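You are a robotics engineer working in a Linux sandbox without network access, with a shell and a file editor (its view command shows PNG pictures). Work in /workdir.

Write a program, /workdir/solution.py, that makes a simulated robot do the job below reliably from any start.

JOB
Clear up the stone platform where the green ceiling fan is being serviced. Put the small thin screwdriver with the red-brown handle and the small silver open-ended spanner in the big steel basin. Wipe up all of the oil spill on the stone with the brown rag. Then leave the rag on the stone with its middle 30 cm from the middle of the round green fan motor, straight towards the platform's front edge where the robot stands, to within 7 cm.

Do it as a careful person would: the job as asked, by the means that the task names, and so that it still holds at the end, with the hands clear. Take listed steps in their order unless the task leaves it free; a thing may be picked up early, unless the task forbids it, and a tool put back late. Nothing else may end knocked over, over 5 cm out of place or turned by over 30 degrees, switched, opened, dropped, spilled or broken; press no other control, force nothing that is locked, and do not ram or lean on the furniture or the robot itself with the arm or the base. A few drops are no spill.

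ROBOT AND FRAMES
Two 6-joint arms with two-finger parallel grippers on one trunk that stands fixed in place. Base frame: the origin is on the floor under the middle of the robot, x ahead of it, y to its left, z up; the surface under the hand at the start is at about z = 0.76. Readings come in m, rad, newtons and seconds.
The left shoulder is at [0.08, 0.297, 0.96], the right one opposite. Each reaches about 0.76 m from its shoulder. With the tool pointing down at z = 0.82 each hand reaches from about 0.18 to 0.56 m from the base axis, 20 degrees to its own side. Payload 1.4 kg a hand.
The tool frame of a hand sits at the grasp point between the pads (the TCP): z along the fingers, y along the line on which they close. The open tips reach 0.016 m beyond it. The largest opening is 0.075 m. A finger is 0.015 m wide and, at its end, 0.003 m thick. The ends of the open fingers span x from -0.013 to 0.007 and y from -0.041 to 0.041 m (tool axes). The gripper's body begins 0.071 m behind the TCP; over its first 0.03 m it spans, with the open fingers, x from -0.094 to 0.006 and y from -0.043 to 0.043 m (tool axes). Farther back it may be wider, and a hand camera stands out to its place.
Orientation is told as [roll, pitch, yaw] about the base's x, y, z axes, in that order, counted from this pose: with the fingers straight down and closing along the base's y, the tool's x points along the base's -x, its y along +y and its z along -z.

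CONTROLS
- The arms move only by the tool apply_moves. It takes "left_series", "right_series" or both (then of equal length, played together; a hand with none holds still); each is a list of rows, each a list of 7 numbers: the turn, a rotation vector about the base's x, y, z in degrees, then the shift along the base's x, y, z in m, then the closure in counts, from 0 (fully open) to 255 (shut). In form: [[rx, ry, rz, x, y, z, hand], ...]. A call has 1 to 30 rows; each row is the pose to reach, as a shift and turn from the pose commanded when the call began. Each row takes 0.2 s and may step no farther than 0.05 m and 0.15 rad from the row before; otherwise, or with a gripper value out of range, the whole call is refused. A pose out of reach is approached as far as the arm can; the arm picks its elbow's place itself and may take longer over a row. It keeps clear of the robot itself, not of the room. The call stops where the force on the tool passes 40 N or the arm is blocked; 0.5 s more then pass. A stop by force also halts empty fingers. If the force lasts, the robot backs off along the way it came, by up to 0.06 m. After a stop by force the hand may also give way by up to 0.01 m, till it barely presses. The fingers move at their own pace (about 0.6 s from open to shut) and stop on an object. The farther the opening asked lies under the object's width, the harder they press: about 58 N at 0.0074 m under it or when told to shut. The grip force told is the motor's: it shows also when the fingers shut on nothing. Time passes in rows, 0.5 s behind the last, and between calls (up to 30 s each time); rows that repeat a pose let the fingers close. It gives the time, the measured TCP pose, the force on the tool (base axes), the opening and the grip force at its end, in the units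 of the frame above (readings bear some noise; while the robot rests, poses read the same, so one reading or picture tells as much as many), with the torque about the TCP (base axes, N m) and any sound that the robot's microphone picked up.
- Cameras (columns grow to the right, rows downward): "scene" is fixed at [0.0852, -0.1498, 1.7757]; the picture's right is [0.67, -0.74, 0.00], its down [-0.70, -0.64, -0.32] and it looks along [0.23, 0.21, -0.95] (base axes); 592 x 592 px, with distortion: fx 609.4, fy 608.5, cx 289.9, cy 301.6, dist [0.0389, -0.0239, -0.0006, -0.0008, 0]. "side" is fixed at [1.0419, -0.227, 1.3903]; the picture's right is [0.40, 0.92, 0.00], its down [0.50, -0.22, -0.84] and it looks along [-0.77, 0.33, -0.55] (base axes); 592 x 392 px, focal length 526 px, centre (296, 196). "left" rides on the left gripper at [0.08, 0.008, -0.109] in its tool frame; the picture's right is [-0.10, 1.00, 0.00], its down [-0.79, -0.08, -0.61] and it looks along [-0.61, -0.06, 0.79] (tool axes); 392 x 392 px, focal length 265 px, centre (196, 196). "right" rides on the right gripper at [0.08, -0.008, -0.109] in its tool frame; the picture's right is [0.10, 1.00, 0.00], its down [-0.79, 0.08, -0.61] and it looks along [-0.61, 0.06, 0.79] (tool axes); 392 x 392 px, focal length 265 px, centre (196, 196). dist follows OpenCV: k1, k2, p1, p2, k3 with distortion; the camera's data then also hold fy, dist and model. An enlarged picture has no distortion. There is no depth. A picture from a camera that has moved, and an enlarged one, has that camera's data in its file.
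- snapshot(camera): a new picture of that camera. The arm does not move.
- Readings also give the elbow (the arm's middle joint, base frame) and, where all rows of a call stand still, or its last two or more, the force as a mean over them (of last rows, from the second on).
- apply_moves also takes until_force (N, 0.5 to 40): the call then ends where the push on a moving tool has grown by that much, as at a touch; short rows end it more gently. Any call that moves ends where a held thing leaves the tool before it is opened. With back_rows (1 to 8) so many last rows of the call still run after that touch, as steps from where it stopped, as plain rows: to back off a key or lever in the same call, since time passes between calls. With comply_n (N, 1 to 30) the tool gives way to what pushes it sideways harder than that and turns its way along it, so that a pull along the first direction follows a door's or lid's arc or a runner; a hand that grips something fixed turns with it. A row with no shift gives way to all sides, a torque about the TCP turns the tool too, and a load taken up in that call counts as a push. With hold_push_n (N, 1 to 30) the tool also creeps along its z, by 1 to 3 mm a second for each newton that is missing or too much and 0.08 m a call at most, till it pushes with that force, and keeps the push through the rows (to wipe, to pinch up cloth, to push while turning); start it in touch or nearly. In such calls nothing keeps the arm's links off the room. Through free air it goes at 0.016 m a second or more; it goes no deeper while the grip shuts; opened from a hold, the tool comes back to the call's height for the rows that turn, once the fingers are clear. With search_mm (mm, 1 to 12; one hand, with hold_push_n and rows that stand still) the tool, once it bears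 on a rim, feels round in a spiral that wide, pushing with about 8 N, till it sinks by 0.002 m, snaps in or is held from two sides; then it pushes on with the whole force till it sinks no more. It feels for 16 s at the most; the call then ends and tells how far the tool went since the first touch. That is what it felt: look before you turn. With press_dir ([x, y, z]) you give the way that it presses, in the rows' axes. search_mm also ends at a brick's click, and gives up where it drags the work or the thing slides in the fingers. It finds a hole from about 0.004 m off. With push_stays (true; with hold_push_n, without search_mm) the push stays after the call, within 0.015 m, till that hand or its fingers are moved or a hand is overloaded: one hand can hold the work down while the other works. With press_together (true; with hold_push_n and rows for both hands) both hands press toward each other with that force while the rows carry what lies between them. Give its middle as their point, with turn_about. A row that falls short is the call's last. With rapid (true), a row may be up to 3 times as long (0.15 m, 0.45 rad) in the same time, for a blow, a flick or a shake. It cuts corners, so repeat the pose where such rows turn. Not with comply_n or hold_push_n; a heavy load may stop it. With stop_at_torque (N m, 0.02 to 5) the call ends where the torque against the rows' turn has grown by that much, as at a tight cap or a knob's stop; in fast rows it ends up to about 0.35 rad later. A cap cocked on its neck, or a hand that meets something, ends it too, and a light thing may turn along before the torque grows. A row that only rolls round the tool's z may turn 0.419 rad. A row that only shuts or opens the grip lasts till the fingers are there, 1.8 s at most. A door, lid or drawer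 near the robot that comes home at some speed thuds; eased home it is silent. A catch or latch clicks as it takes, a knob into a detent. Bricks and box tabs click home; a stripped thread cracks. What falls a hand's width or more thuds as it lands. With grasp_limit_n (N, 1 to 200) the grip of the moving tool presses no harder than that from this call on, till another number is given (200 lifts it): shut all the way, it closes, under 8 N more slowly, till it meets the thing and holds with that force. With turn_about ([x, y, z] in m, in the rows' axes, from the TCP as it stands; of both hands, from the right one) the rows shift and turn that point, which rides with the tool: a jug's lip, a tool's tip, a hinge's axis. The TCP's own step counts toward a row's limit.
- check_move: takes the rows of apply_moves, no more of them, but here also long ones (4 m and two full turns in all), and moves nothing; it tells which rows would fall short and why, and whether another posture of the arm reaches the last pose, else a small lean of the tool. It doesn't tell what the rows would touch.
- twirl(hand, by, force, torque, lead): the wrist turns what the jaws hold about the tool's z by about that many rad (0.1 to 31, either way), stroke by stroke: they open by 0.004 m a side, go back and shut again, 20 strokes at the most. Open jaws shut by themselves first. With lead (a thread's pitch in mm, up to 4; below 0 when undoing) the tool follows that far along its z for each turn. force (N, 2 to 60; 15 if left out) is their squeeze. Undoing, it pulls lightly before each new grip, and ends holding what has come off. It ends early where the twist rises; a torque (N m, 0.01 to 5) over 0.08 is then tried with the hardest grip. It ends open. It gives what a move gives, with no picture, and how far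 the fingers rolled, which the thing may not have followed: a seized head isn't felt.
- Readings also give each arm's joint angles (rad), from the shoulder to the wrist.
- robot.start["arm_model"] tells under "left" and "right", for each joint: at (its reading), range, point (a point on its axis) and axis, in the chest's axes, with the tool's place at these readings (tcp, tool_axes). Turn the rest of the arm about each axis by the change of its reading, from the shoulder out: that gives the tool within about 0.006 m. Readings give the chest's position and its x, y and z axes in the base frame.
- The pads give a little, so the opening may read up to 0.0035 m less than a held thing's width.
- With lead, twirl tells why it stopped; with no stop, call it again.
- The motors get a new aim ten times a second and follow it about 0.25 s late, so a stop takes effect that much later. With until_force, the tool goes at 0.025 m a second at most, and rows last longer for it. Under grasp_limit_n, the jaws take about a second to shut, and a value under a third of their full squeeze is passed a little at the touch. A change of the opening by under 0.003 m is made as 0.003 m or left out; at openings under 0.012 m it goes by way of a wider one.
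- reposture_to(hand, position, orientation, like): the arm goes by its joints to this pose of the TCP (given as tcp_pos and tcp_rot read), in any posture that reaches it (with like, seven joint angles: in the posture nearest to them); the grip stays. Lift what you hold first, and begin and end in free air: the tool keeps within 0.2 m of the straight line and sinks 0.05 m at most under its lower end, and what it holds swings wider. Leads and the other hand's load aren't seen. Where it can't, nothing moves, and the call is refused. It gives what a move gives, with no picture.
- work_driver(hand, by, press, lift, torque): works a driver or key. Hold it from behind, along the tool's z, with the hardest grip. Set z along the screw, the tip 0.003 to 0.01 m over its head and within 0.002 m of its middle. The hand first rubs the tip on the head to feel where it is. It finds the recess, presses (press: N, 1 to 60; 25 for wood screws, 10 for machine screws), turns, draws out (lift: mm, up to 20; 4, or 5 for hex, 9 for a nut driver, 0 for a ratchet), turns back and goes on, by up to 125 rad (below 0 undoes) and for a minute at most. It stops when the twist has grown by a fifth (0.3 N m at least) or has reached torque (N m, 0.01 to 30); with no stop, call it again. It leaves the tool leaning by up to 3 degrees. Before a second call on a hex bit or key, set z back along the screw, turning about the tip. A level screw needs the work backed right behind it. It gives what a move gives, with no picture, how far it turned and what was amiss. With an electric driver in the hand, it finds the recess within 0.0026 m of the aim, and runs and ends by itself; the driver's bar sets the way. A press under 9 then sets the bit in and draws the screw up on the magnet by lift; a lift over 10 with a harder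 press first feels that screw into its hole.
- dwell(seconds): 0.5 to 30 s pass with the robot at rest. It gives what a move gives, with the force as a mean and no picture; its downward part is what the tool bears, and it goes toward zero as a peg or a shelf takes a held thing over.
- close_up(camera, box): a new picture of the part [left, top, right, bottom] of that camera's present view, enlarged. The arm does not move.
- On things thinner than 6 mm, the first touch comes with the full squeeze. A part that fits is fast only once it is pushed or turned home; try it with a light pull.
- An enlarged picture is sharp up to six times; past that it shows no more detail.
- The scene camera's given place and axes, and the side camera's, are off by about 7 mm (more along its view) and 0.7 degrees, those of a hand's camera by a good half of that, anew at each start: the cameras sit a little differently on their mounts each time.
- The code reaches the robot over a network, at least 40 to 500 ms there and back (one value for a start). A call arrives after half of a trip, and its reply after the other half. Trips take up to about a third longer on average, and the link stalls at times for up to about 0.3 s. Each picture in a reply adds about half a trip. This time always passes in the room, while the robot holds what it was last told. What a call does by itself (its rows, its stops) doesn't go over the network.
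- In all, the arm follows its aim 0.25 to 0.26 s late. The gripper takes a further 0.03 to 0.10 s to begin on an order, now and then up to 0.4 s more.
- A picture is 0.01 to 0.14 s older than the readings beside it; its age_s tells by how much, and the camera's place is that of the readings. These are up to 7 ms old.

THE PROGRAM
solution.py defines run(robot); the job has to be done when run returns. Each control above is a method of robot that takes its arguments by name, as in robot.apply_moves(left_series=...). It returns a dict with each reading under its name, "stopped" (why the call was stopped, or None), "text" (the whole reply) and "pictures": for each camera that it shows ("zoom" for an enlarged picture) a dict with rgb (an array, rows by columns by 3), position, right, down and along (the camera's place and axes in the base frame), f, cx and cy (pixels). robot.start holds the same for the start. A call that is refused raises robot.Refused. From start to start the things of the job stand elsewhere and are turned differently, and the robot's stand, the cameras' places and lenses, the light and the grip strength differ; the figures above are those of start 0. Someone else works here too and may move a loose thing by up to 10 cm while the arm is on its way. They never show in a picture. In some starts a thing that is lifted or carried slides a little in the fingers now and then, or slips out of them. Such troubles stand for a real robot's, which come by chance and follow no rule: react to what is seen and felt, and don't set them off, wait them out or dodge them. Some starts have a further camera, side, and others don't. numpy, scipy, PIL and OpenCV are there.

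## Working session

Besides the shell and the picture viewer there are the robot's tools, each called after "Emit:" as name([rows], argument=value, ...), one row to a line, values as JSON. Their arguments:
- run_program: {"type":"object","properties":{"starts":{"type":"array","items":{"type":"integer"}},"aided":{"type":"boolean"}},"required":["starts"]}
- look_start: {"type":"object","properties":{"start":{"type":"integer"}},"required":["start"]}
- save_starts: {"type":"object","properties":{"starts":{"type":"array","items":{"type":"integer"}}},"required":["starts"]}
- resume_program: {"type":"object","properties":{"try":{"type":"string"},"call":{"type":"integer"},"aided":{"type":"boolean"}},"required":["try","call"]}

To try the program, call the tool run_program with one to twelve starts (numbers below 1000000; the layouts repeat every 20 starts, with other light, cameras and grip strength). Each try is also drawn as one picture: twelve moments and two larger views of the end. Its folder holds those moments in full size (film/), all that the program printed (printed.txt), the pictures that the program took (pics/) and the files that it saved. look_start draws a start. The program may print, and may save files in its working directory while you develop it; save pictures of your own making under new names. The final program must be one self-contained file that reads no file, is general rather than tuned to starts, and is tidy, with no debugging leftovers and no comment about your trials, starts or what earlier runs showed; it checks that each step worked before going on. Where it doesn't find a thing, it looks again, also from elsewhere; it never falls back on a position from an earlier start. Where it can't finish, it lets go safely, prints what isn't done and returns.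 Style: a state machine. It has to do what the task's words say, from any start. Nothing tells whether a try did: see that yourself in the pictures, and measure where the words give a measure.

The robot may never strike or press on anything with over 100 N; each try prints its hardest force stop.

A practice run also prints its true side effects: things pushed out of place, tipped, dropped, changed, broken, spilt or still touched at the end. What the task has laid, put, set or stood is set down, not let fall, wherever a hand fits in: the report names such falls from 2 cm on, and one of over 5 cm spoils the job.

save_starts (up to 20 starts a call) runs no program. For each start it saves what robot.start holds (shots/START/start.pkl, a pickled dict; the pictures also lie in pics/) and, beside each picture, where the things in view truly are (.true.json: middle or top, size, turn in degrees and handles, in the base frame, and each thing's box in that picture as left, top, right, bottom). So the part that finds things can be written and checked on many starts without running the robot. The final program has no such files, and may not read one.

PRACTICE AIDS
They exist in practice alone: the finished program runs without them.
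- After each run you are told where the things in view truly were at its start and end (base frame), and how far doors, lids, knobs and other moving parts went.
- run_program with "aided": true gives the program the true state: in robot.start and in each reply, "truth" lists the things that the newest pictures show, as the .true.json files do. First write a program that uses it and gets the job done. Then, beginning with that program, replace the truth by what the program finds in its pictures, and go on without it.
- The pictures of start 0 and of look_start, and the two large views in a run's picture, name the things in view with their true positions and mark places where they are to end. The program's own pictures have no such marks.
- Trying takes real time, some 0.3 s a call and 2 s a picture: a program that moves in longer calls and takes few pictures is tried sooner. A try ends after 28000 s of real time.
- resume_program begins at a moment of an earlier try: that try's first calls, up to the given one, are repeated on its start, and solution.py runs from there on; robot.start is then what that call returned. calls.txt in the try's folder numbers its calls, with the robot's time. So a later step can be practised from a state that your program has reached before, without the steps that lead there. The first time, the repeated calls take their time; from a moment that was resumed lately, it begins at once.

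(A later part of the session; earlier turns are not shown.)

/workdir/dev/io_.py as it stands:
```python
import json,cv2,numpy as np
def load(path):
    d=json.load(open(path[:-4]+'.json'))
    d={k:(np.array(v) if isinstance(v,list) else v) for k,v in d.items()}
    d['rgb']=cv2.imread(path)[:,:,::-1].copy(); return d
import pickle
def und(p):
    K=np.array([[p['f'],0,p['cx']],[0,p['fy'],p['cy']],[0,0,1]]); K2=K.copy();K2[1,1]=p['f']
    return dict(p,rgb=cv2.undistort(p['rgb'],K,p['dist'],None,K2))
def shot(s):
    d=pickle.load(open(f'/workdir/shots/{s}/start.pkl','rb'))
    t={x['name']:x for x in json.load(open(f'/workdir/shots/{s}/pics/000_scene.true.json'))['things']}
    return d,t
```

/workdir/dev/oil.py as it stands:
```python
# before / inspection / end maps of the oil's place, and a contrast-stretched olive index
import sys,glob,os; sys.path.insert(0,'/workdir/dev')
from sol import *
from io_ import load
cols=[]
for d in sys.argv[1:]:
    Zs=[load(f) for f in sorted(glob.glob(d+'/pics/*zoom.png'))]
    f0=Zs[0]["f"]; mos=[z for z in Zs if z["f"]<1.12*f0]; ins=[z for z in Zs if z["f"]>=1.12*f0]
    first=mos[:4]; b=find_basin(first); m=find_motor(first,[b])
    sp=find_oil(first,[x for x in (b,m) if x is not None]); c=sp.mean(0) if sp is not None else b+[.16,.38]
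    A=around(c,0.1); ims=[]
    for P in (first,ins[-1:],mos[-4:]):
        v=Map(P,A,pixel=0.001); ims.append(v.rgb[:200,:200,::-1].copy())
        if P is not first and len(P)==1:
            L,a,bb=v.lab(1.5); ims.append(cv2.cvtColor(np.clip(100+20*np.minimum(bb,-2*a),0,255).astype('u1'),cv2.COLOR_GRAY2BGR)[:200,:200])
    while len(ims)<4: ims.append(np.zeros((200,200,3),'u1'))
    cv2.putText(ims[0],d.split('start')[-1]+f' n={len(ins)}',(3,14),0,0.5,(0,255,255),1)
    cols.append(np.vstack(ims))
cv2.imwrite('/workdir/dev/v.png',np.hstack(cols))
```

Emit:
run_program(starts=[410,431,452,473,494,515,536,557,578,599])

```text
start 410: the program ran to its end; ended at 213 s after 151 calls; force stops 0; side effects: none; picture: runs/023_start410/film.png
truly, at the start (base frame, m): small spanner middle [0.526, 0.167, 0.762], turned 160.0 degrees; steel basin middle [0.39, -0.03, 0.797], turned -90.0 degrees; small screwdriver middle [0.321, 0.264, 0.765], turned 135.0 degrees; brown rag middle [0.717, 0.15, 0.774], its own corners [[0.65, 0.243, 0.761], [0.646, 0.093, 0.761], [0.764, 0.099, 0.761], [0.797, 0.165, 0.761]], 45% lying open; platform middle top [0.6, 0.35, 0.76], turned -90.0 degrees; pry bar middle [0.558, -0.187, 0.767], turned -162.0 degrees; red pliers handle middle [0.668, -0.153, 0.773], turned to -0.0 degrees (shut 0.0, open 32.0); red pliers middle [0.66, -0.13, 0.77], turned -179.0 degrees; blue pliers handle middle [0.686, -0.09, 0.766], turned to 0.0 degrees (shut 0.0, open 32.0); blue pliers middle [0.671, -0.078, 0.766], turned -159.0 degrees; empty sack middle [0.795, -0.436, 0.775], its own corners [[0.621, -0.318, 0.763], [0.633, -0.566, 0.76], [0.952, -0.595, 0.761], [0.983, -0.338, 0.772]], 72% lying open; wire connector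 middle [0.785, -0.105, 0.772], turned -90.0 degrees
truly, at the end (base frame, m): small spanner middle [0.397, -0.014, 0.766], turned 165.0 degrees; steel basin middle [0.39, -0.033, 0.797], turned -90.0 degrees; small screwdriver middle [0.363, -0.058, 0.769], turned 164.0 degrees; brown rag middle [0.582, 0.239, 0.771], its own corners [[0.469, 0.237, 0.762], [0.49, 0.16, 0.77], [0.636, 0.232, 0.765], [0.615, 0.264, 0.761]], 34% lying open; platform middle top [0.6, 0.35, 0.76], turned -90.0 degrees; steel parts dish middle [0.37, -0.62, 0.781], turned -90.0 degrees; grease tin middle [0.41, -0.78, 0.776], turned -90.0 degrees; dusting brush middle [0.29, -0.84, 0.768], turned 82.0 degrees
truly, parts that move: red pliers handle turns from 0 (shut) to 32 (open) degrees: -0 at the start, -0 to -0 on the way, -0 at the end; blue pliers handle turns from 0 (shut) to 32 (open) degrees: 0 at the start, 0 to 0 on the way, 0 at the end; green motor shaft turns from 0 (shut) to 360 (open) degrees: -0 at the start, -0 to -0 on the way, -0 at the end
The job is done.

start 431: the program ran to its end; ended at 312 s after 163 calls; force stops 0; side effects: none; picture: runs/023_start431/film.png
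truly, at the start (base frame, m): small spanner middle [0.524, 0.073, 0.762], turned 153.0 degrees; steel basin middle [0.39, -0.18, 0.797], turned -90.0 degrees; small screwdriver middle [0.403, 0.018, 0.765], turned -142.0 degrees; brown rag middle [0.717, -0.001, 0.774], its own corners [[0.65, 0.093, 0.761], [0.646, -0.058, 0.761], [0.764, -0.052, 0.761], [0.797, 0.015, 0.761]], 45% lying open; platform middle top [0.6, 0.2, 0.76], turned -90.0 degrees
truly, at the end (base frame, m): small spanner middle [0.394, -0.164, 0.766], turned 166.0 degrees; steel basin middle [0.39, -0.181, 0.797], turned -90.0 degrees; small screwdriver middle [0.37, -0.186, 0.769], turned 172.0 degrees; brown rag middle [0.593, 0.095, 0.782], its own corners [[0.619, 0.181, 0.766], [0.54, 0.136, 0.763], [0.554, 0.026, 0.766], [0.593, 0.071, 0.764]], 21% lying open; platform middle top [0.6, 0.2, 0.76], turned -90.0 degrees; steel parts dish middle [0.37, -0.77, 0.781], turned -90.0 degrees; pry bar middle [0.558, -0.338, 0.767], turned -162.0 degrees
truly, parts that move: blue pliers handle turns from 0 (shut) to 32 (open) degrees: 0 at the start, 0 to 0 on the way, 0 at the end; second middle drawer unit drawer slides from 0 (shut) to 455 (open) mm: 0 at the start, 0 to 0 on the way, 0 at the end; red pliers handle turns from 0 (shut) to 32 (open) degrees: -0 at the start, -0 to -0 on the way, -0 at the end; green motor shaft turns from 0 (shut) to 360 (open) degrees: -0 at the start, -0 to -0 on the way, -0 at the end
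The job is done.

start 452: the program ran to its end; ended at 222 s after 144 calls; force stops 0; side effects: none; picture: runs/023_start452/film.png
truly, at the start (base frame, m): small spanner middle [0.534, 0.221, 0.762], turned 147.0 degrees; steel basin middle [0.44, -0.03, 0.797], turned -90.0 degrees; small screwdriver middle [0.447, 0.169, 0.765], turned -94.0 degrees; brown rag middle [0.767, 0.15, 0.774], its own corners [[0.7, 0.243, 0.761], [0.696, 0.093, 0.761], [0.814, 0.099, 0.761], [0.847, 0.165, 0.761]], 45% lying open; platform middle top [0.65, 0.35, 0.76], turned -90.0 degrees; pry bar middle [0.608, -0.187, 0.767], turned -162.0 degrees; steel parts dish middle [0.42, -0.62, 0.781], turned -90.0 degrees; red pliers handle middle [0.718, -0.153, 0.773], turned to -0.0 degrees (shut 0.0, open 32.0); red pliers middle [0.71, -0.13, 0.77], turned -179.0 degrees; blue pliers handle middle [0.736, -0.09, 0.766], turned to 0.0 degrees (shut 0.0, open 32.0); blue pliers middle [0.721, -0.078, 0.766], turned -159.0 degrees
truly, at the end (base frame, m): small spanner middle [0.429, -0.017, 0.766], turned -151.0 degrees; steel basin middle [0.44, -0.03, 0.797], turned -90.0 degrees; small screwdriver middle [0.466, -0.033, 0.769], turned 29.0 degrees; brown rag middle [0.645, 0.258, 0.776], its own corners [[0.575, 0.254, 0.774], [0.644, 0.157, 0.793], [0.629, 0.269, 0.764], [0.659, 0.279, 0.761]], 27% lying open; platform middle top [0.65, 0.35, 0.76], turned -90.0 degrees; steel parts dish middle [0.42, -0.62, 0.781], turned -90.0 degrees; dusting brush middle [0.34, -0.84, 0.768], turned 82.0 degrees; grease tin middle [0.46, -0.78, 0.776], turned -90.0 degrees
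truly, parts that move: red pliers handle turns from 0 (shut) to 32 (open) degrees: -0 at the start, -0 to -0 on the way, -0 at the end; blue pliers handle turns from 0 (shut) to 32 (open) degrees: 0 at the start, 0 to 0 on the way, 0 at the end; second middle drawer unit drawer slides from 0 (shut) to 455 (open) mm: 0 at the start, 0 to 0 on the way, 0 at the end; green motor shaft turns from 0 (shut) to 360 (open) degrees: -0 at the start, -0 to -0 on the way, -0 at the end
The job is done.

start 473: the program ran to its end; ended at 260 s after 165 calls; force stops 0; side effects: none; picture: runs/023_start473/film.png
truly, at the start (base frame, m): small spanner middle [0.558, 0.103, 0.762], turned 84.0 degrees; steel basin middle [0.39, -0.13, 0.797], turned -90.0 degrees; small screwdriver middle [0.406, 0.206, 0.765], turned 117.0 degrees; brown rag middle [0.717, 0.05, 0.774], its own corners [[0.65, 0.143, 0.761], [0.646, -0.007, 0.761], [0.764, -0.001, 0.761], [0.797, 0.065, 0.761]], 45% lying open; platform middle top [0.6, 0.25, 0.76], turned -90.0 degrees; pry bar middle [0.558, -0.287, 0.767], turned -162.0 degrees; red pliers handle middle [0.668, -0.253, 0.773], turned to -0.0 degrees (shut 0.0, open 32.0); red pliers middle [0.66, -0.23, 0.77], turned -179.0 degrees; blue pliers handle middle [0.686, -0.19, 0.766], turned to 0.0 degrees (shut 0.0, open 32.0); blue pliers middle [0.671, -0.178, 0.766], turned -159.0 degrees; wire connector middle [0.785, -0.205, 0.772], turned -90.0 degrees; old bearing middle [0.781, -0.175, 0.769], turned -90.0 degrees; hex nut middle [0.804, -0.217, 0.767], turned -65.0 degrees; centre punch middle [0.81, -0.185, 0.802], turned 104.0 degrees; plastic jar middle [0.815, -0.183, 0.85], turned -90.0 degrees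; green screwdriver middle [0.824, -0.181, 0.814], turned 103.0 degrees
truly, at the end (base frame, m): small spanner middle [0.392, -0.118, 0.766], turned 17.0 degrees; steel basin middle [0.39, -0.13, 0.797], turned -90.0 degrees; small screwdriver middle [0.42, -0.134, 0.769], turned 30.0 degrees; brown rag middle [0.591, 0.134, 0.777], its own corners [[0.525, 0.115, 0.785], [0.538, 0.116, 0.784], [0.53, 0.135, 0.761], [0.574, 0.166, 0.771]], 24% lying open; platform middle top [0.6, 0.25, 0.76], turned -90.0 degrees; steel parts dish middle [0.37, -0.72, 0.781], turned -90.0 degrees
truly, parts that move: red pliers handle turns from 0 (shut) to 32 (open) degrees: -0 at the start, -0 to -0 on the way, -0 at the end; blue pliers handle turns from 0 (shut) to 32 (open) degrees: 0 at the start, 0 to 0 on the way, 0 at the end; second middle drawer unit drawer slides from 0 (shut) to 455 (open) mm: 0 at the start, 0 to 0 on the way, 0 at the end; green motor shaft turns from 0 (shut) to 360 (open) degrees: -0 at the start, -0 to -0 on the way, -0 at the end
The job is done.

start 494: the program ran to its end; ended at 208 s after 139 calls; force stops 0; side effects: none; picture: runs/023_start494/film.png
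truly, at the start (base frame, m): small spanner middle [0.51, -0.046, 0.762], turned -123.0 degrees; steel basin middle [0.34, -0.13, 0.797], turned -90.0 degrees; small screwdriver middle [0.373, 0.14, 0.765], turned -129.0 degrees; brown rag middle [0.667, 0.05, 0.774], its own corners [[0.6, 0.143, 0.761], [0.596, -0.007, 0.761], [0.714, -0.001, 0.761], [0.747, 0.065, 0.761]], 45% lying open; platform middle top [0.55, 0.25, 0.76], turned -90.0 degrees; pry bar middle [0.508, -0.287, 0.767], turned -162.0 degrees; red pliers handle middle [0.618, -0.253, 0.773], turned to -0.0 degrees (shut 0.0, open 32.0); red pliers middle [0.61, -0.23, 0.77], turned -179.0 degrees; blue pliers handle middle [0.636, -0.19, 0.766], turned to 0.0 degrees (shut 0.0, open 32.0); blue pliers middle [0.621, -0.178, 0.766], turned -159.0 degrees; wire connector middle [0.735, -0.205, 0.772], turned -90.0 degrees; old bearing middle [0.731, -0.175, 0.769], turned -90.0 degrees; hex nut middle [0.754, -0.217, 0.767], turned -65.0 degrees; centre punch middle [0.76, -0.185, 0.802], turned 104.0 degrees; plastic jar middle [0.765, -0.183, 0.85], turned -90.0 degrees; green screwdriver middle [0.774, -0.181, 0.814], turned 103.0 degrees
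truly, at the end (base frame, m): small spanner middle [0.343, -0.148, 0.766], turned -179.0 degrees; steel basin middle [0.34, -0.127, 0.797], turned -90.0 degrees; small screwdriver middle [0.325, -0.107, 0.769], turned 180.0 degrees; brown rag middle [0.531, 0.145, 0.772], its own corners [[0.422, 0.183, 0.761], [0.438, 0.09, 0.761], [0.594, 0.059, 0.761], [0.562, 0.194, 0.762]], 42% lying open; platform middle top [0.55, 0.25, 0.76], turned -90.0 degrees; steel parts dish middle [0.32, -0.72, 0.781], turned -90.0 degrees; pry bar middle [0.508, -0.287, 0.767], turned -162.0 degrees; grease tin middle [0.36, -0.88, 0.776], turned -90.0 degrees
truly, parts that move: red pliers handle turns from 0 (shut) to 32 (open) degrees: -0 at the start, -0 to -0 on the way, -0 at the end; blue pliers handle turns from 0 (shut) to 32 (open) degrees: 0 at the start, 0 to 0 on the way, 0 at the end; parts case latch turns from 0 (shut) to 90 (open) degrees: -0 at the start, -0 to -0 on the way, -0 at the end; green motor shaft turns from 0 (shut) to 360 (open) degrees: -0 at the start, -0 to -0 on the way, -0 at the end
The job is done.

start 515: the program ran to its end; ended at 246 s after 160 calls; force stops 0; side effects: none; picture: runs/023_start515/film.png
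truly, at the start (base frame, m): small spanner middle [0.414, 0.047, 0.762], turned 154.0 degrees; steel basin middle [0.29, -0.18, 0.797], turned -90.0 degrees; small screwdriver middle [0.293, 0.002, 0.765], turned -119.0 degrees; brown rag middle [0.617, 0.0, 0.774], its own corners [[0.55, 0.093, 0.761], [0.546, -0.057, 0.761], [0.664, -0.051, 0.761], [0.697, 0.015, 0.761]], 45% lying open; platform middle top [0.5, 0.2, 0.76], turned -90.0 degrees; pry bar middle [0.458, -0.337, 0.767], turned -162.0 degrees; blue pliers middle [0.571, -0.228, 0.766], turned -159.0 degrees; red pliers middle [0.56, -0.28, 0.77], turned -179.0 degrees; blue pliers handle middle [0.586, -0.24, 0.766], turned to 0.0 degrees (shut 0.0, open 32.0)
truly, at the end (base frame, m): small spanner middle [0.306, -0.201, 0.77], turned -137.0 degrees; steel basin middle [0.292, -0.18, 0.797], turned -90.0 degrees; small screwdriver middle [0.28, -0.203, 0.769], turned -81.0 degrees; brown rag middle [0.489, 0.084, 0.771], its own corners [[0.387, 0.168, 0.773], [0.412, 0.076, 0.761], [0.545, -0.007, 0.764], [0.536, 0.118, 0.761]], 40% lying open; platform middle top [0.5, 0.2, 0.76], turned -90.0 degrees; steel parts dish middle [0.27, -0.77, 0.781], turned -90.0 degrees; pry bar middle [0.458, -0.337, 0.767], turned -162.0 degrees
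truly, parts that move: blue pliers handle turns from 0 (shut) to 32 (open) degrees: 0 at the start, 0 to 0 on the way, 0 at the end; red pliers handle turns from 0 (shut) to 32 (open) degrees: -0 at the start, -0 to -0 on the way, -0 at the end; green motor shaft turns from 0 (shut) to 360 (open) degrees: -0 at the start, -0 to -0 on the way, -0 at the end; parts case lid turns from 0 (shut) to 115 (open) degrees: -0 at the start, -0 to -0 on the way, -0 at the end
The job is done.

start 536: the program ran to its end; ended at 250 s after 157 calls; force stops 0; side effects: none; picture: runs/023_start536/film.png
truly, at the start (base frame, m): small spanner middle [0.55, 0.093, 0.762], turned -101.0 degrees; steel basin middle [0.39, -0.08, 0.797], turned -90.0 degrees; small screwdriver middle [0.325, 0.303, 0.765], turned 66.0 degrees; brown rag middle [0.717, 0.1, 0.774], its own corners [[0.65, 0.193, 0.761], [0.646, 0.043, 0.761], [0.764, 0.049, 0.761], [0.797, 0.115, 0.761]], 45% lying open; platform middle top [0.6, 0.3, 0.76], turned -90.0 degrees; pry bar middle [0.558, -0.237, 0.767], turned -162.0 degrees; red pliers handle middle [0.668, -0.203, 0.773], turned to -0.0 degrees (shut 0.0, open 32.0); red pliers middle [0.66, -0.18, 0.77], turned -179.0 degrees; blue pliers handle middle [0.686, -0.14, 0.766], turned to 0.0 degrees (shut 0.0, open 32.0); blue pliers middle [0.671, -0.128, 0.766], turned -159.0 degrees; steel parts dish middle [0.37, -0.67, 0.781], turned -90.0 degrees; wire connector middle [0.785, -0.155, 0.772], turned -90.0 degrees; old bearing middle [0.781, -0.125, 0.769], turned -90.0 degrees; hex nut middle [0.804, -0.167, 0.767], turned -65.0 degrees
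truly, at the end (base frame, m): small spanner middle [0.381, -0.065, 0.77], turned -151.0 degrees; steel basin middle [0.389, -0.079, 0.797], turned -90.0 degrees; small screwdriver middle [0.416, -0.072, 0.769], turned 59.0 degrees; brown rag middle [0.602, 0.187, 0.774], its own corners [[0.514, 0.243, 0.772], [0.509, 0.174, 0.809], [0.599, 0.108, 0.766], [0.619, 0.195, 0.761]], 29% lying open; platform middle top [0.6, 0.3, 0.76], turned -90.0 degrees; steel parts dish middle [0.37, -0.67, 0.781], turned -90.0 degrees; grease tin middle [0.41, -0.83, 0.776], turned -90.0 degrees; dusting brush middle [0.29, -0.89, 0.768], turned 82.0 degrees
truly, parts that move: red pliers handle turns from 0 (shut) to 32 (open) degrees: -0 at the start, -0 to -0 on the way, -0 at the end; blue pliers handle turns from 0 (shut) to 32 (open) degrees: 0 at the start, 0 to 0 on the way, 0 at the end; green motor shaft turns from 0 (shut) to 360 (open) degrees: -0 at the start, -0 to -0 on the way, -0 at the end; third middle drawer unit drawer slides from 0 (shut) to 455 (open) mm: 0 at the start, 0 to 0 on the way, 0 at the end; parts case latch turns from 0 (shut) to 90 (open) degrees: -0 at the start, -0 to -0 on the way, -0 at the end; parts case lid turns from 0 (shut) to 115 (open) degrees: -0 at the start, -0 to -0 on the way, -0 at the end
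The job is done.

start 557: the program ran to its end; ended at 228 s after 143 calls; force stops 0; side effects: none; picture: runs/023_start557/film.png
truly, at the start (base frame, m): small spanner middle [0.577, 0.17, 0.762], turned 72.0 degrees; steel basin middle [0.39, -0.08, 0.797], turned -90.0 degrees; small screwdriver middle [0.47, 0.101, 0.765], turned -50.0 degrees; brown rag middle [0.717, 0.1, 0.774], its own corners [[0.65, 0.193, 0.761], [0.646, 0.043, 0.761], [0.764, 0.049, 0.761], [0.797, 0.115, 0.761]], 45% lying open; platform middle top [0.6, 0.3, 0.76], turned -90.0 degrees; pry bar middle [0.558, -0.237, 0.767], turned -162.0 degrees; red pliers handle middle [0.668, -0.203, 0.773], turned to -0.0 degrees (shut 0.0, open 32.0); red pliers middle [0.66, -0.18, 0.77], turned -179.0 degrees; blue pliers handle middle [0.686, -0.14, 0.766], turned to 0.0 degrees (shut 0.0, open 32.0); blue pliers middle [0.671, -0.128, 0.766], turned -159.0 degrees; steel parts dish middle [0.37, -0.67, 0.781], turned -90.0 degrees; wire connector middle [0.785, -0.155, 0.772], turned -90.0 degrees; old bearing middle [0.781, -0.125, 0.769], turned -90.0 degrees; hex nut middle [0.804, -0.167, 0.767], turned -65.0 degrees
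truly, at the end (base frame, m): small spanner middle [0.366, -0.078, 0.766], turned 75.0 degrees; steel basin middle [0.39, -0.08, 0.797], turned -90.0 degrees; small screwdriver middle [0.4, -0.101, 0.769], turned -120.0 degrees; brown rag middle [0.584, 0.184, 0.771], its own corners [[0.47, 0.216, 0.776], [0.491, 0.122, 0.769], [0.564, 0.15, 0.761], [0.613, 0.202, 0.761]], 40% lying open; platform middle top [0.6, 0.3, 0.76], turned -90.0 degrees; steel parts dish middle [0.37, -0.67, 0.781], turned -90.0 degrees; grease tin middle [0.41, -0.83, 0.776], turned -90.0 degrees; dusting brush middle [0.29, -0.89, 0.768], turned 82.0 degrees
truly, parts that move: red pliers handle turns from 0 (shut) to 32 (open) degrees: -0 at the start, -0 to -0 on the way, -0 at the end; blue pliers handle turns from 0 (shut) to 32 (open) degrees: 0 at the start, 0 to 0 on the way, 0 at the end; green motor shaft turns from 0 (shut) to 360 (open) degrees: -0 at the start, -0 to -0 on the way, -0 at the end; parts case latch turns from 0 (shut) to 90 (open) degrees: -0 at the start, -0 to -0 on the way, -0 at the end; parts case lid turns from 0 (shut) to 115 (open) degrees: -0 at the start, -0 to -0 on the way, -0 at the end
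The job is done.

start 578: the program ran to its end; ended at 207 s after 137 calls; force stops 0; side effects: none; picture: runs/023_start578/film.png
truly, at the start (base frame, m): small spanner middle [0.57, -0.054, 0.762], turned 61.0 degrees; steel basin middle [0.39, -0.13, 0.797], turned -90.0 degrees; small screwdriver middle [0.309, 0.083, 0.765], turned 147.0 degrees; brown rag middle [0.717, 0.05, 0.774], its own corners [[0.65, 0.143, 0.761], [0.646, -0.007, 0.761], [0.764, -0.001, 0.761], [0.797, 0.065, 0.761]], 45% lying open; platform middle top [0.6, 0.25, 0.76], turned -90.0 degrees; pry bar middle [0.558, -0.287, 0.767], turned -162.0 degrees
truly, at the end (base frame, m): small spanner middle [0.406, -0.118, 0.77], turned -57.0 degrees; steel basin middle [0.39, -0.13, 0.797], turned -90.0 degrees; small screwdriver middle [0.404, -0.144, 0.769], turned -13.0 degrees; brown rag middle [0.578, 0.143, 0.773], its own corners [[0.524, 0.207, 0.764], [0.498, 0.137, 0.779], [0.603, 0.193, 0.761], [0.573, 0.164, 0.761]], 27% lying open; platform middle top [0.6, 0.25, 0.76], turned -90.0 degrees; steel parts dish middle [0.37, -0.72, 0.781], turned -90.0 degrees; pry bar middle [0.558, -0.287, 0.767], turned -162.0 degrees
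truly, parts that move: second middle drawer unit drawer slides from 0 (shut) to 455 (open) mm: 0 at the start, 0 to 0 on the way, 0 at the end; blue pliers handle turns from 0 (shut) to 32 (open) degrees: 0 at the start, 0 to 0 on the way, 0 at the end; third middle drawer unit drawer slides from 0 (shut) to 455 (open) mm: 0 at the start, 0 to 0 on the way, 0 at the end; red pliers handle turns from 0 (shut) to 32 (open) degrees: -0 at the start, -0 to -0 on the way, -0 at the end; green motor shaft turns from 0 (shut) to 360 (open) degrees: -0 at the start, -0 to -0 on the way, -0 at the end
The job is done.

start 599: the program ran to its end; ended at 203 s after 130 calls; force stops 0; side effects: none; picture: runs/023_start599/film.png
truly, at the start (base frame, m): small spanner middle [0.439, 0.149, 0.762], turned 166.0 degrees; steel basin middle [0.29, -0.08, 0.797], turned -90.0 degrees; small screwdriver middle [0.216, 0.143, 0.765], turned -128.0 degrees; brown rag middle [0.617, 0.1, 0.774], its own corners [[0.55, 0.193, 0.761], [0.546, 0.043, 0.761], [0.664, 0.049, 0.761], [0.697, 0.115, 0.761]], 45% lying open; platform middle top [0.5, 0.3, 0.76], turned -90.0 degrees; pry bar middle [0.458, -0.237, 0.767], turned -162.0 degrees; red pliers handle middle [0.568, -0.203, 0.773], turned to -0.0 degrees (shut 0.0, open 32.0); red pliers middle [0.56, -0.18, 0.77], turned -179.0 degrees; blue pliers handle middle [0.586, -0.14, 0.766], turned to 0.0 degrees (shut 0.0, open 32.0); blue pliers middle [0.571, -0.128, 0.766], turned -159.0 degrees; wire connector middle [0.685, -0.155, 0.772], turned -90.0 degrees; old bearing middle [0.681, -0.125, 0.769], turned -90.0 degrees; hex nut middle [0.704, -0.167, 0.767], turned -65.0 degrees; centre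 punch middle [0.71, -0.135, 0.802], turned 104.0 degrees; plastic jar middle [0.715, -0.133, 0.85], turned -90.0 degrees; green screwdriver middle [0.724, -0.131, 0.814], turned 103.0 degrees
truly, at the end (base frame, m): small spanner middle [0.279, -0.065, 0.766], turned 59.0 degrees; steel basin middle [0.292, -0.08, 0.797], turned -90.0 degrees; small screwdriver middle [0.319, -0.087, 0.769], turned 45.0 degrees; brown rag middle [0.488, 0.203, 0.773], its own corners [[0.382, 0.247, 0.768], [0.417, 0.154, 0.761], [0.505, 0.203, 0.761], [0.549, 0.233, 0.764]], 34% lying open; platform middle top [0.5, 0.3, 0.76], turned -90.0 degrees; steel parts dish middle [0.27, -0.67, 0.781], turned -90.0 degrees; pry bar middle [0.458, -0.237, 0.767], turned -162.0 degrees; dusting brush middle [0.19, -0.89, 0.768], turned 82.0 degrees
truly, parts that move: red pliers handle turns from 0 (shut) to 32 (open) degrees: -0 at the start, -0 to -0 on the way, -0 at the end; blue pliers handle turns from 0 (shut) to 32 (open) degrees: 0 at the start, 0 to 0 on the way, 0 at the end; green motor shaft turns from 0 (shut) to 360 (open) degrees: -0 at the start, -0 to -0 on the way, -0 at the end
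The job is done.
```

```bash
cd /workdir && python3 dev/oil.py runs/023_start* && cp dev/v.png dev/v023.png; python3 - <<'E'
import numpy as np
D={200:((.29,-.08),(.485,.166)),221:((.29,-.13),(.486,.137)),242:((.29,-.18),(.489,.087)),263:((.39,-.13),(.615,.131)),284:((.39,-.13),(.596,.131)),305:((.29,-.13),(.49,.136)),326:((.39,-.03),(.586,.233)),347:((.39,-.03),(.577,.235)),368:((.29,-.18),(.489,.093)),389:((.39,-.08),(.589,.172)),
410:((.39,-.03),(.582,.239)),431:((.39,-.18),(.593,.095)),452:((.44,-.03),(.645,.258)),473:((.39,-.13),(.591,.134)),494:((.34,-.13),(.531,.145)),515:((.29,-.18),(.489,.084)),536:((.39,-.08),(.602,.187)),557:((.39,-.08),(.584,.184)),578:((.39,-.13),(.578,.143)),599:((.29,-.08),(.488,.203))}
print({k:round(100*float(np.linalg.norm(np.add(b,(.202,.271))-r)),1) for k,(b,r) in D.items()})
E
for d in runs/022_start* runs/023_start*; do echo $d $(awk '{c=$4; if(c=="close_up")printf "Z"; else if(c=="snapshot")printf "s"; }' $d/calls.txt | sed 's/ZZZZ/ M /g'); done; cmp solution.py runs/023_start599/solution.py && echo same
```

```text
{200: 2.6, 221: 0.7, 242: 0.5, 263: 2.5, 284: 1.1, 305: 0.5, 326: 1.0, 347: 1.6, 368: 0.4, 389: 1.9, 410: 1.0, 431: 0.4, 452: 1.7, 473: 0.7, 494: 1.2, 515: 0.8, 536: 1.1, 557: 1.1, 578: 1.4, 599: 1.3}
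runs/022_start200 M sssss M sssss M sss M Z
runs/022_start221 M sssss M ssss M sssss M ss M Z
runs/022_start242 M sssss M sssss M sssssss M Zs
runs/022_start263 M sssss M sssss M ssss M Zsss M s
runs/022_start284 M sssss M sssss M ss M Zss M
runs/022_start305 M sssss M sssss M ss M Z
runs/022_start326 M sssss M sssss M ss M Z
runs/022_start347 M sssss M ssssssss M ss M Z
runs/022_start368 M sssss M sssss M ss M Z
runs/022_start389 M sssss M sssss M ssss M Zs
runs/023_start410 M ssss M sssss M sssss M ss M Z
runs/023_start431 M sssss M sssss M ss M Zss M
runs/023_start452 M sssss M sssss M sss M Zs
runs/023_start473 M sssss M sssss M ss M Zss M
runs/023_start494 M sssss M sssss M ss M Z
runs/023_start515 M sssss M sssss M sssssss M Zs
runs/023_start536 M sssss M sssss M ss M Zss M
runs/023_start557 M sssss M sssss M ss M Z
runs/023_start578 M sssss M ssssss M ss M Z
runs/023_start599 M sssss M sssss M ss M Z
same
```

View /workdir/dev/v022.png

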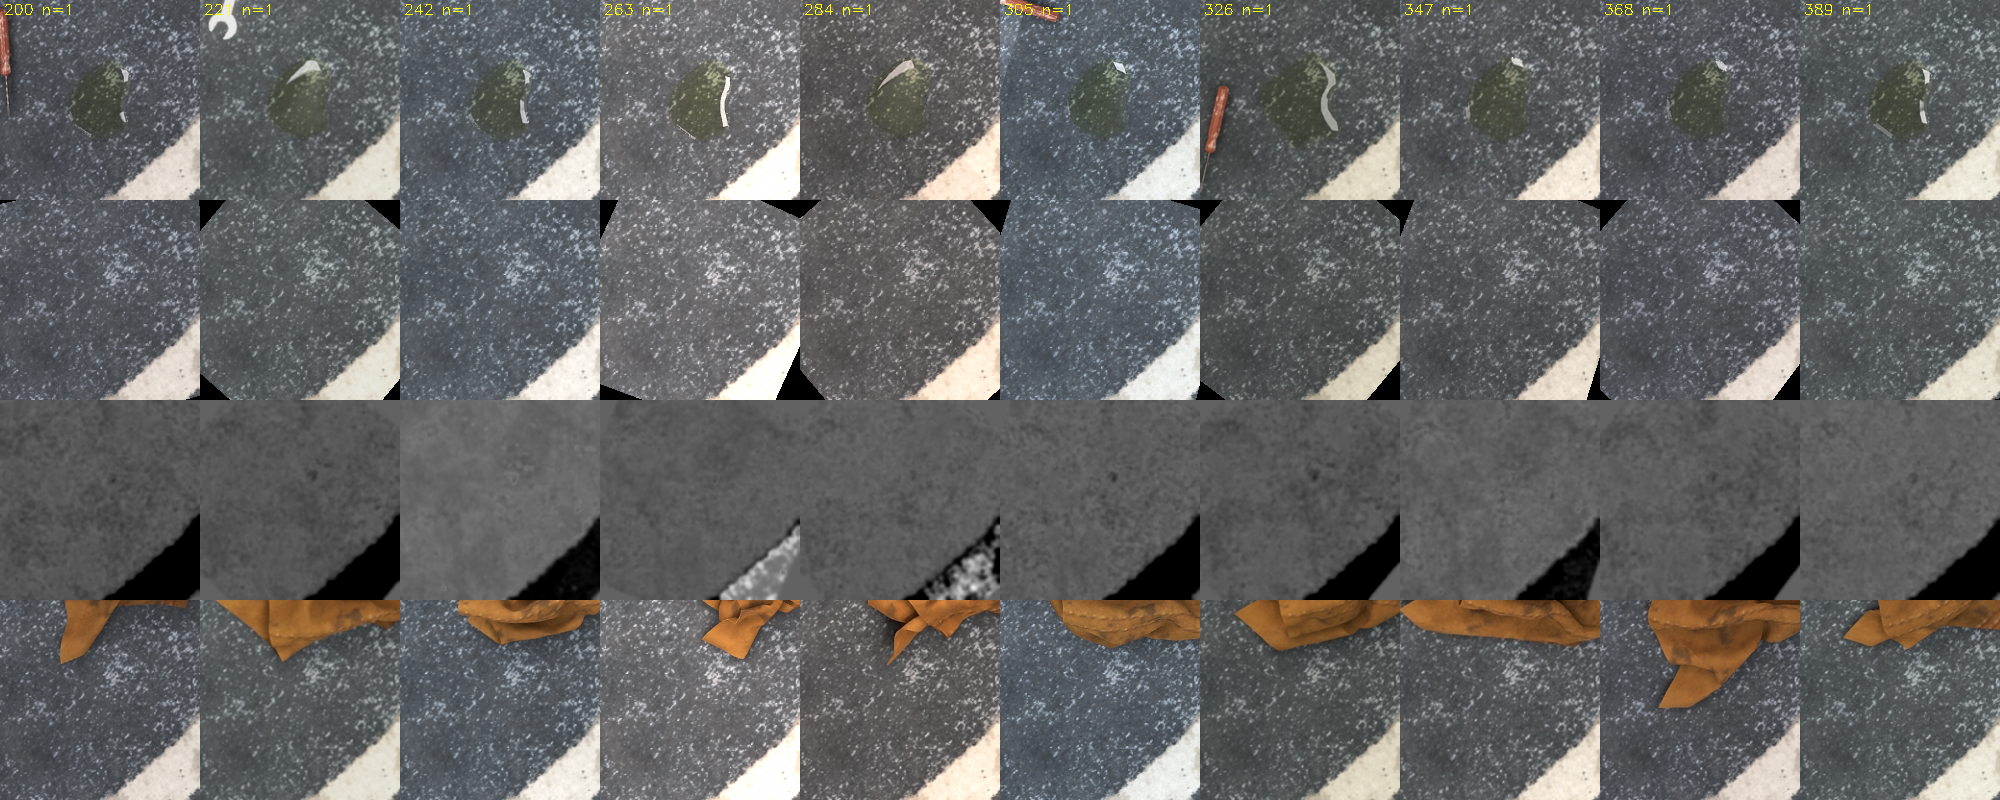

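View /workdir/dev/v023.png

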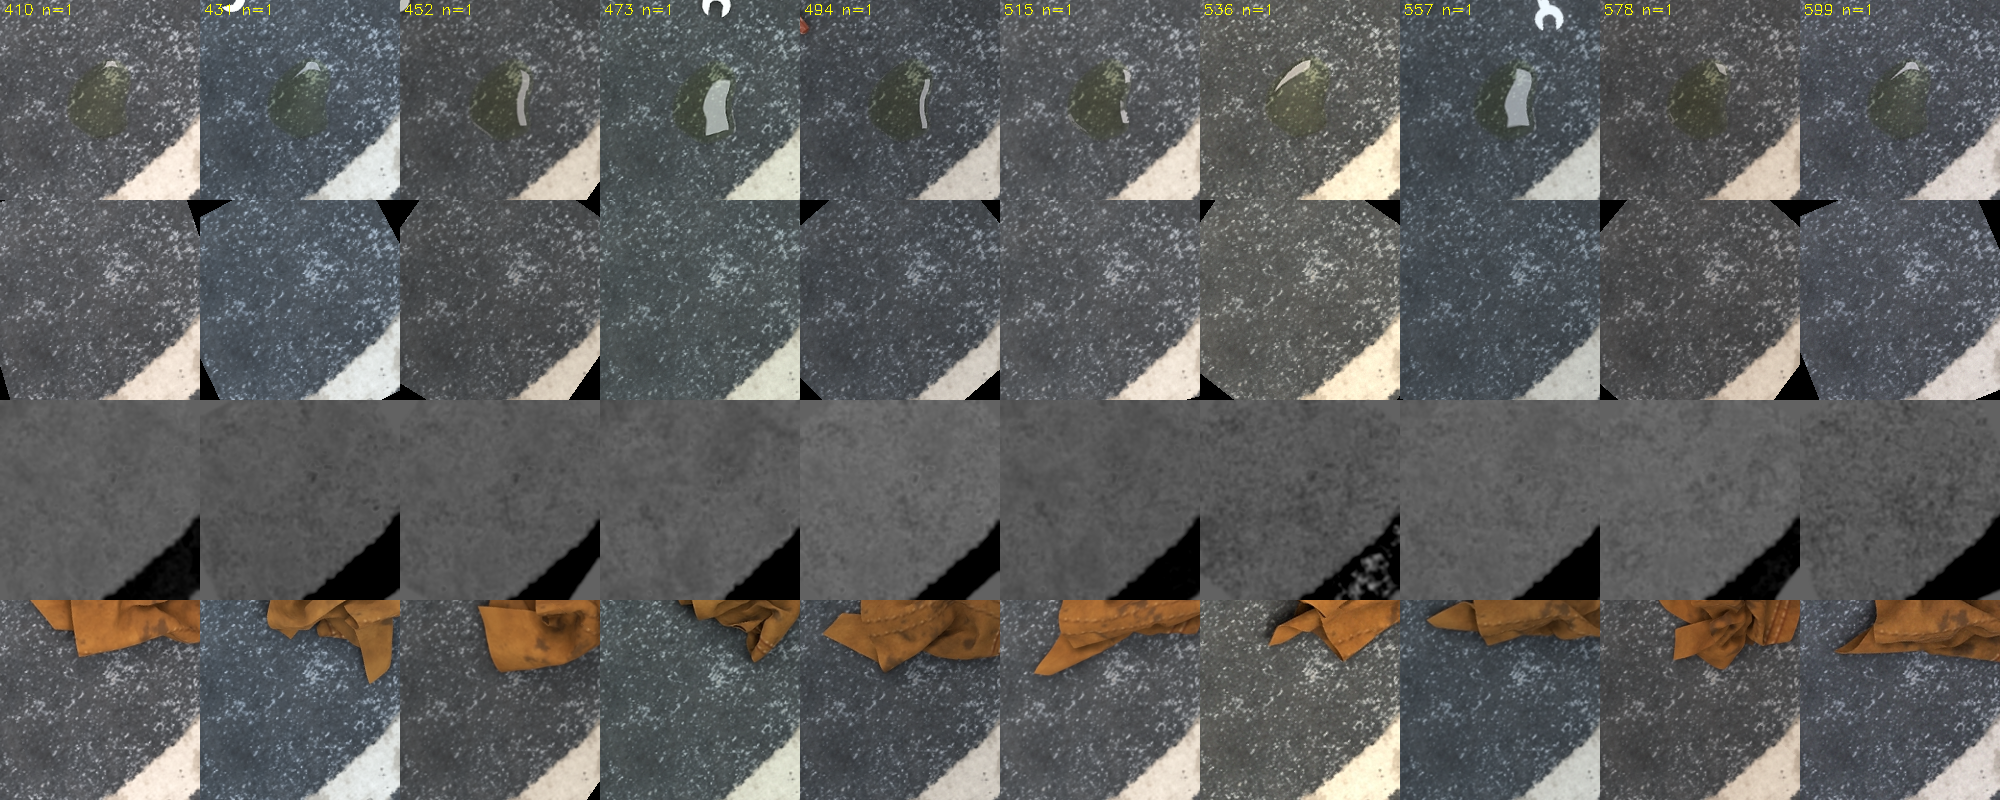

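```bash
cd /workdir && cat dev/mont.py | head -20; ls runs/022_start221/pics/*.png | xargs -n1 basename | tr '\n' ' '; echo; ls runs/023_start410/pics/*.png | xargs -n1 basename | tr '\n' ' '; echo; sed -n 30,75p runs/022_start221/calls.txt | awk '{printf "%s:%s:%s ",$1,$2,substr($4,1,2)}'; echo; sed -n 1,45p runs/023_start410/calls.txt | awk '{printf "%s:%s:%s ",$1,$2,substr($4,1,2)}'
python3 - <<'E'
import glob,cv2,numpy as np,os
rows=[]
for d,a,b in (('022_start221',5,11),('023_start410',0,6),('022_start347',5,11),('023_start578',5,11)):
    f=[p for p in sorted(glob.glob(f'/workdir/runs/{d}/pics/*.png')) if ('left' in p or 'right' in p) and not os.path.basename(p).startswith('000')]
    ims=[]
    for p in f[a:b]:
        im=cv2.resize(cv2.imread(p),(320,320)); cv2.putText(im,d[-3:]+' '+os.path.basename(p)[:-4],(4,16),0,.55,(0,255,255),2); ims.append(im)
    rows.append(np.hstack(ims))
cv2.imwrite('/workdir/dev/v.png',np.vstack(rows))
E
```

```text
import sys,glob,cv2,numpy as np,os
# usage: mont.py out size cols files...
out,size,cols=sys.argv[1],int(sys.argv[2]),int(sys.argv[3]); fs=sys.argv[4:]
ims=[]
for f in fs:
    a=cv2.imread(f); k=size/max(a.shape[:2]); a=cv2.resize(a,None,fx=k,fy=k,interpolation=cv2.INTER_AREA if k<1 else cv2.INTER_CUBIC)
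    c=np.zeros((size,size,3),np.uint8); c[:min(size,a.shape[0]),:min(size,a.shape[1])]=a[:size,:size]
    lab=os.path.basename(f)[:-4]
    if 'runs/' in f: lab=f.split('runs/')[1].split('/')[0].split('start')[-1]+':'+lab
    cv2.putText(c,lab,(3,14),0,0.45,(0,255,255),1); ims.append(c)
while len(ims)%cols: ims.append(np.zeros((size,size,3),np.uint8))
cv2.imwrite(out,np.vstack([np.hstack(ims[i:i+cols]) for i in range(0,len(ims),cols)]))
000_left.png 000_right.png 000_scene.png 000_side.png 005_zoom.png 006_zoom.png 007_zoom.png 008_zoom.png 012_right.png 015_right.png 020_right.png 035_right.png 038_right.png 049_zoom.png 050_zoom.png 051_zoom.png 052_zoom.png 056_left.png 059_left.png 063_left.png 066_left.png 070_zoom.png 071_zoom.png 072_zoom.png 073_zoom.png 078_left.png 081_left.png 085_left.png 099_left.png 104_left.png 115_zoom.png 116_zoom.png 117_zoom.png 118_zoom.png 123_left.png 127_left.png 172_zoom.png 181_zoom.png 182_zoom.png 183_zoom.png 184_zoom.png 
000_left.png 000_right.png 000_scene.png 000_side.png 005_zoom.png 006_zoom.png 007_zoom.png 008_zoom.png 012_left.png 015_left.png 019_left.png 022_left.png 026_zoom.png 027_zoom.png 028_zoom.png 029_zoom.png 033_left.png 036_left.png 040_left.png 052_left.png 056_left.png 066_zoom.png 067_zoom.png 068_zoom.png 069_zoom.png 073_left.png 076_left.png 080_left.png 095_left.png 101_left.png 111_zoom.png 113_zoom.png 114_zoom.png 115_zoom.png 120_left.png 123_left.png 168_zoom.png 177_zoom.png 178_zoom.png 179_zoom.png 180_zoom.png 
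30:39.4:ap 31:40.5:dw 32:40.7:sn 33:42.1:ap 34:44.8:ap 35:47.5:ap 36:49.2:ap 37:50.9:ap 38:51.9:ap 39:56.4:ap 40:56.5:cl 41:56.9:cl 42:57.1:cl 43:57.3:cl 44:63.7:ap 45:64.9:dw 46:65.0:sn 47:66.4:ap 48:67.6:dw 49:67.7:sn 50:69.8:ap 51:70.9:dw 52:71.1:sn 53:72.6:ap 54:73.7:dw 55:73.9:sn 56:75.3:ap 57:79.4:ap 58:79.5:cl 59:79.8:cl 60:80.1:cl 61:80.3:cl 62:86.6:ap 63:87.7:dw 64:87.9:sn 65:89.3:ap 66:90.5:dw 67:90.7:sn 68:92.5:ap 69:93.7:dw 70:93.8:sn 71:94.9:ap 72:97.5:ap 73:99.2:ap 74:100.7:ap 75:102.0:ap 
1:2.2:ap 2:3.0:ap 3:5.4:ap 4:5.5:cl 5:5.6:cl 6:5.7:cl 7:5.8:cl 8:10.7:ap 9:11.8:dw 10:11.9:sn 11:13.1:ap 12:14.2:dw 13:14.2:sn 14:15.9:ap 15:17.0:dw 16:17.1:sn 17:18.4:ap 18:19.5:dw 19:19.6:sn 20:20.7:ap 21:24.1:ap 22:24.2:cl 23:24.3:cl 24:24.4:cl 25:24.6:cl 26:29.2:ap 27:30.3:dw 28:30.4:sn 29:31.6:ap 30:32.7:dw 31:32.8:sn 32:34.4:ap 33:35.5:dw 34:35.6:sn 35:36.5:ap 36:39.1:ap 37:40.3:ap 38:41.7:ap 39:43.1:ap 40:44.7:ap 41:45.5:ap 42:47.8:ap 43:48.8:dw 44:48.9:sn 45:50.2:ap 
```

View /workdir/dev/v.png

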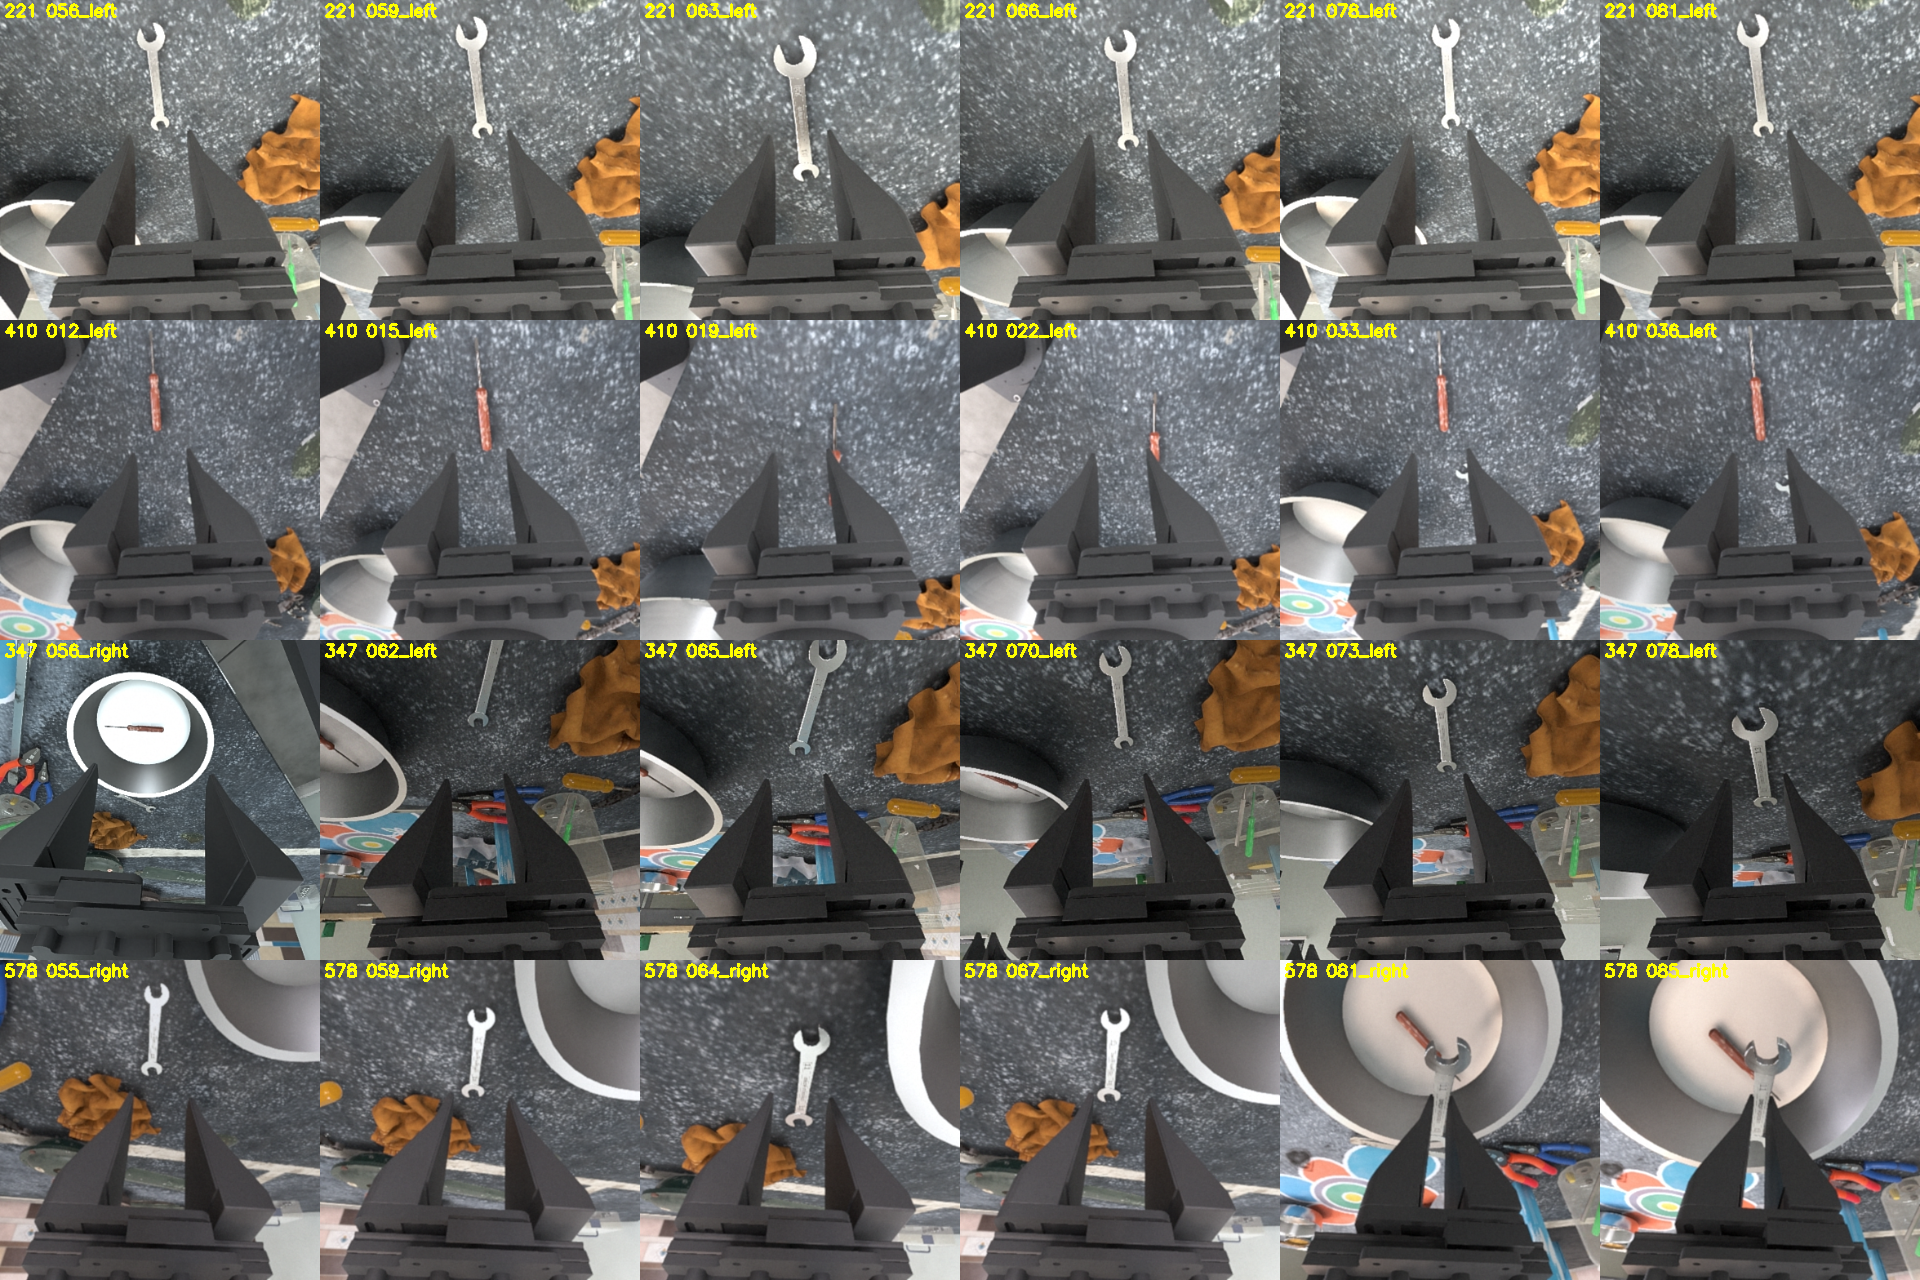

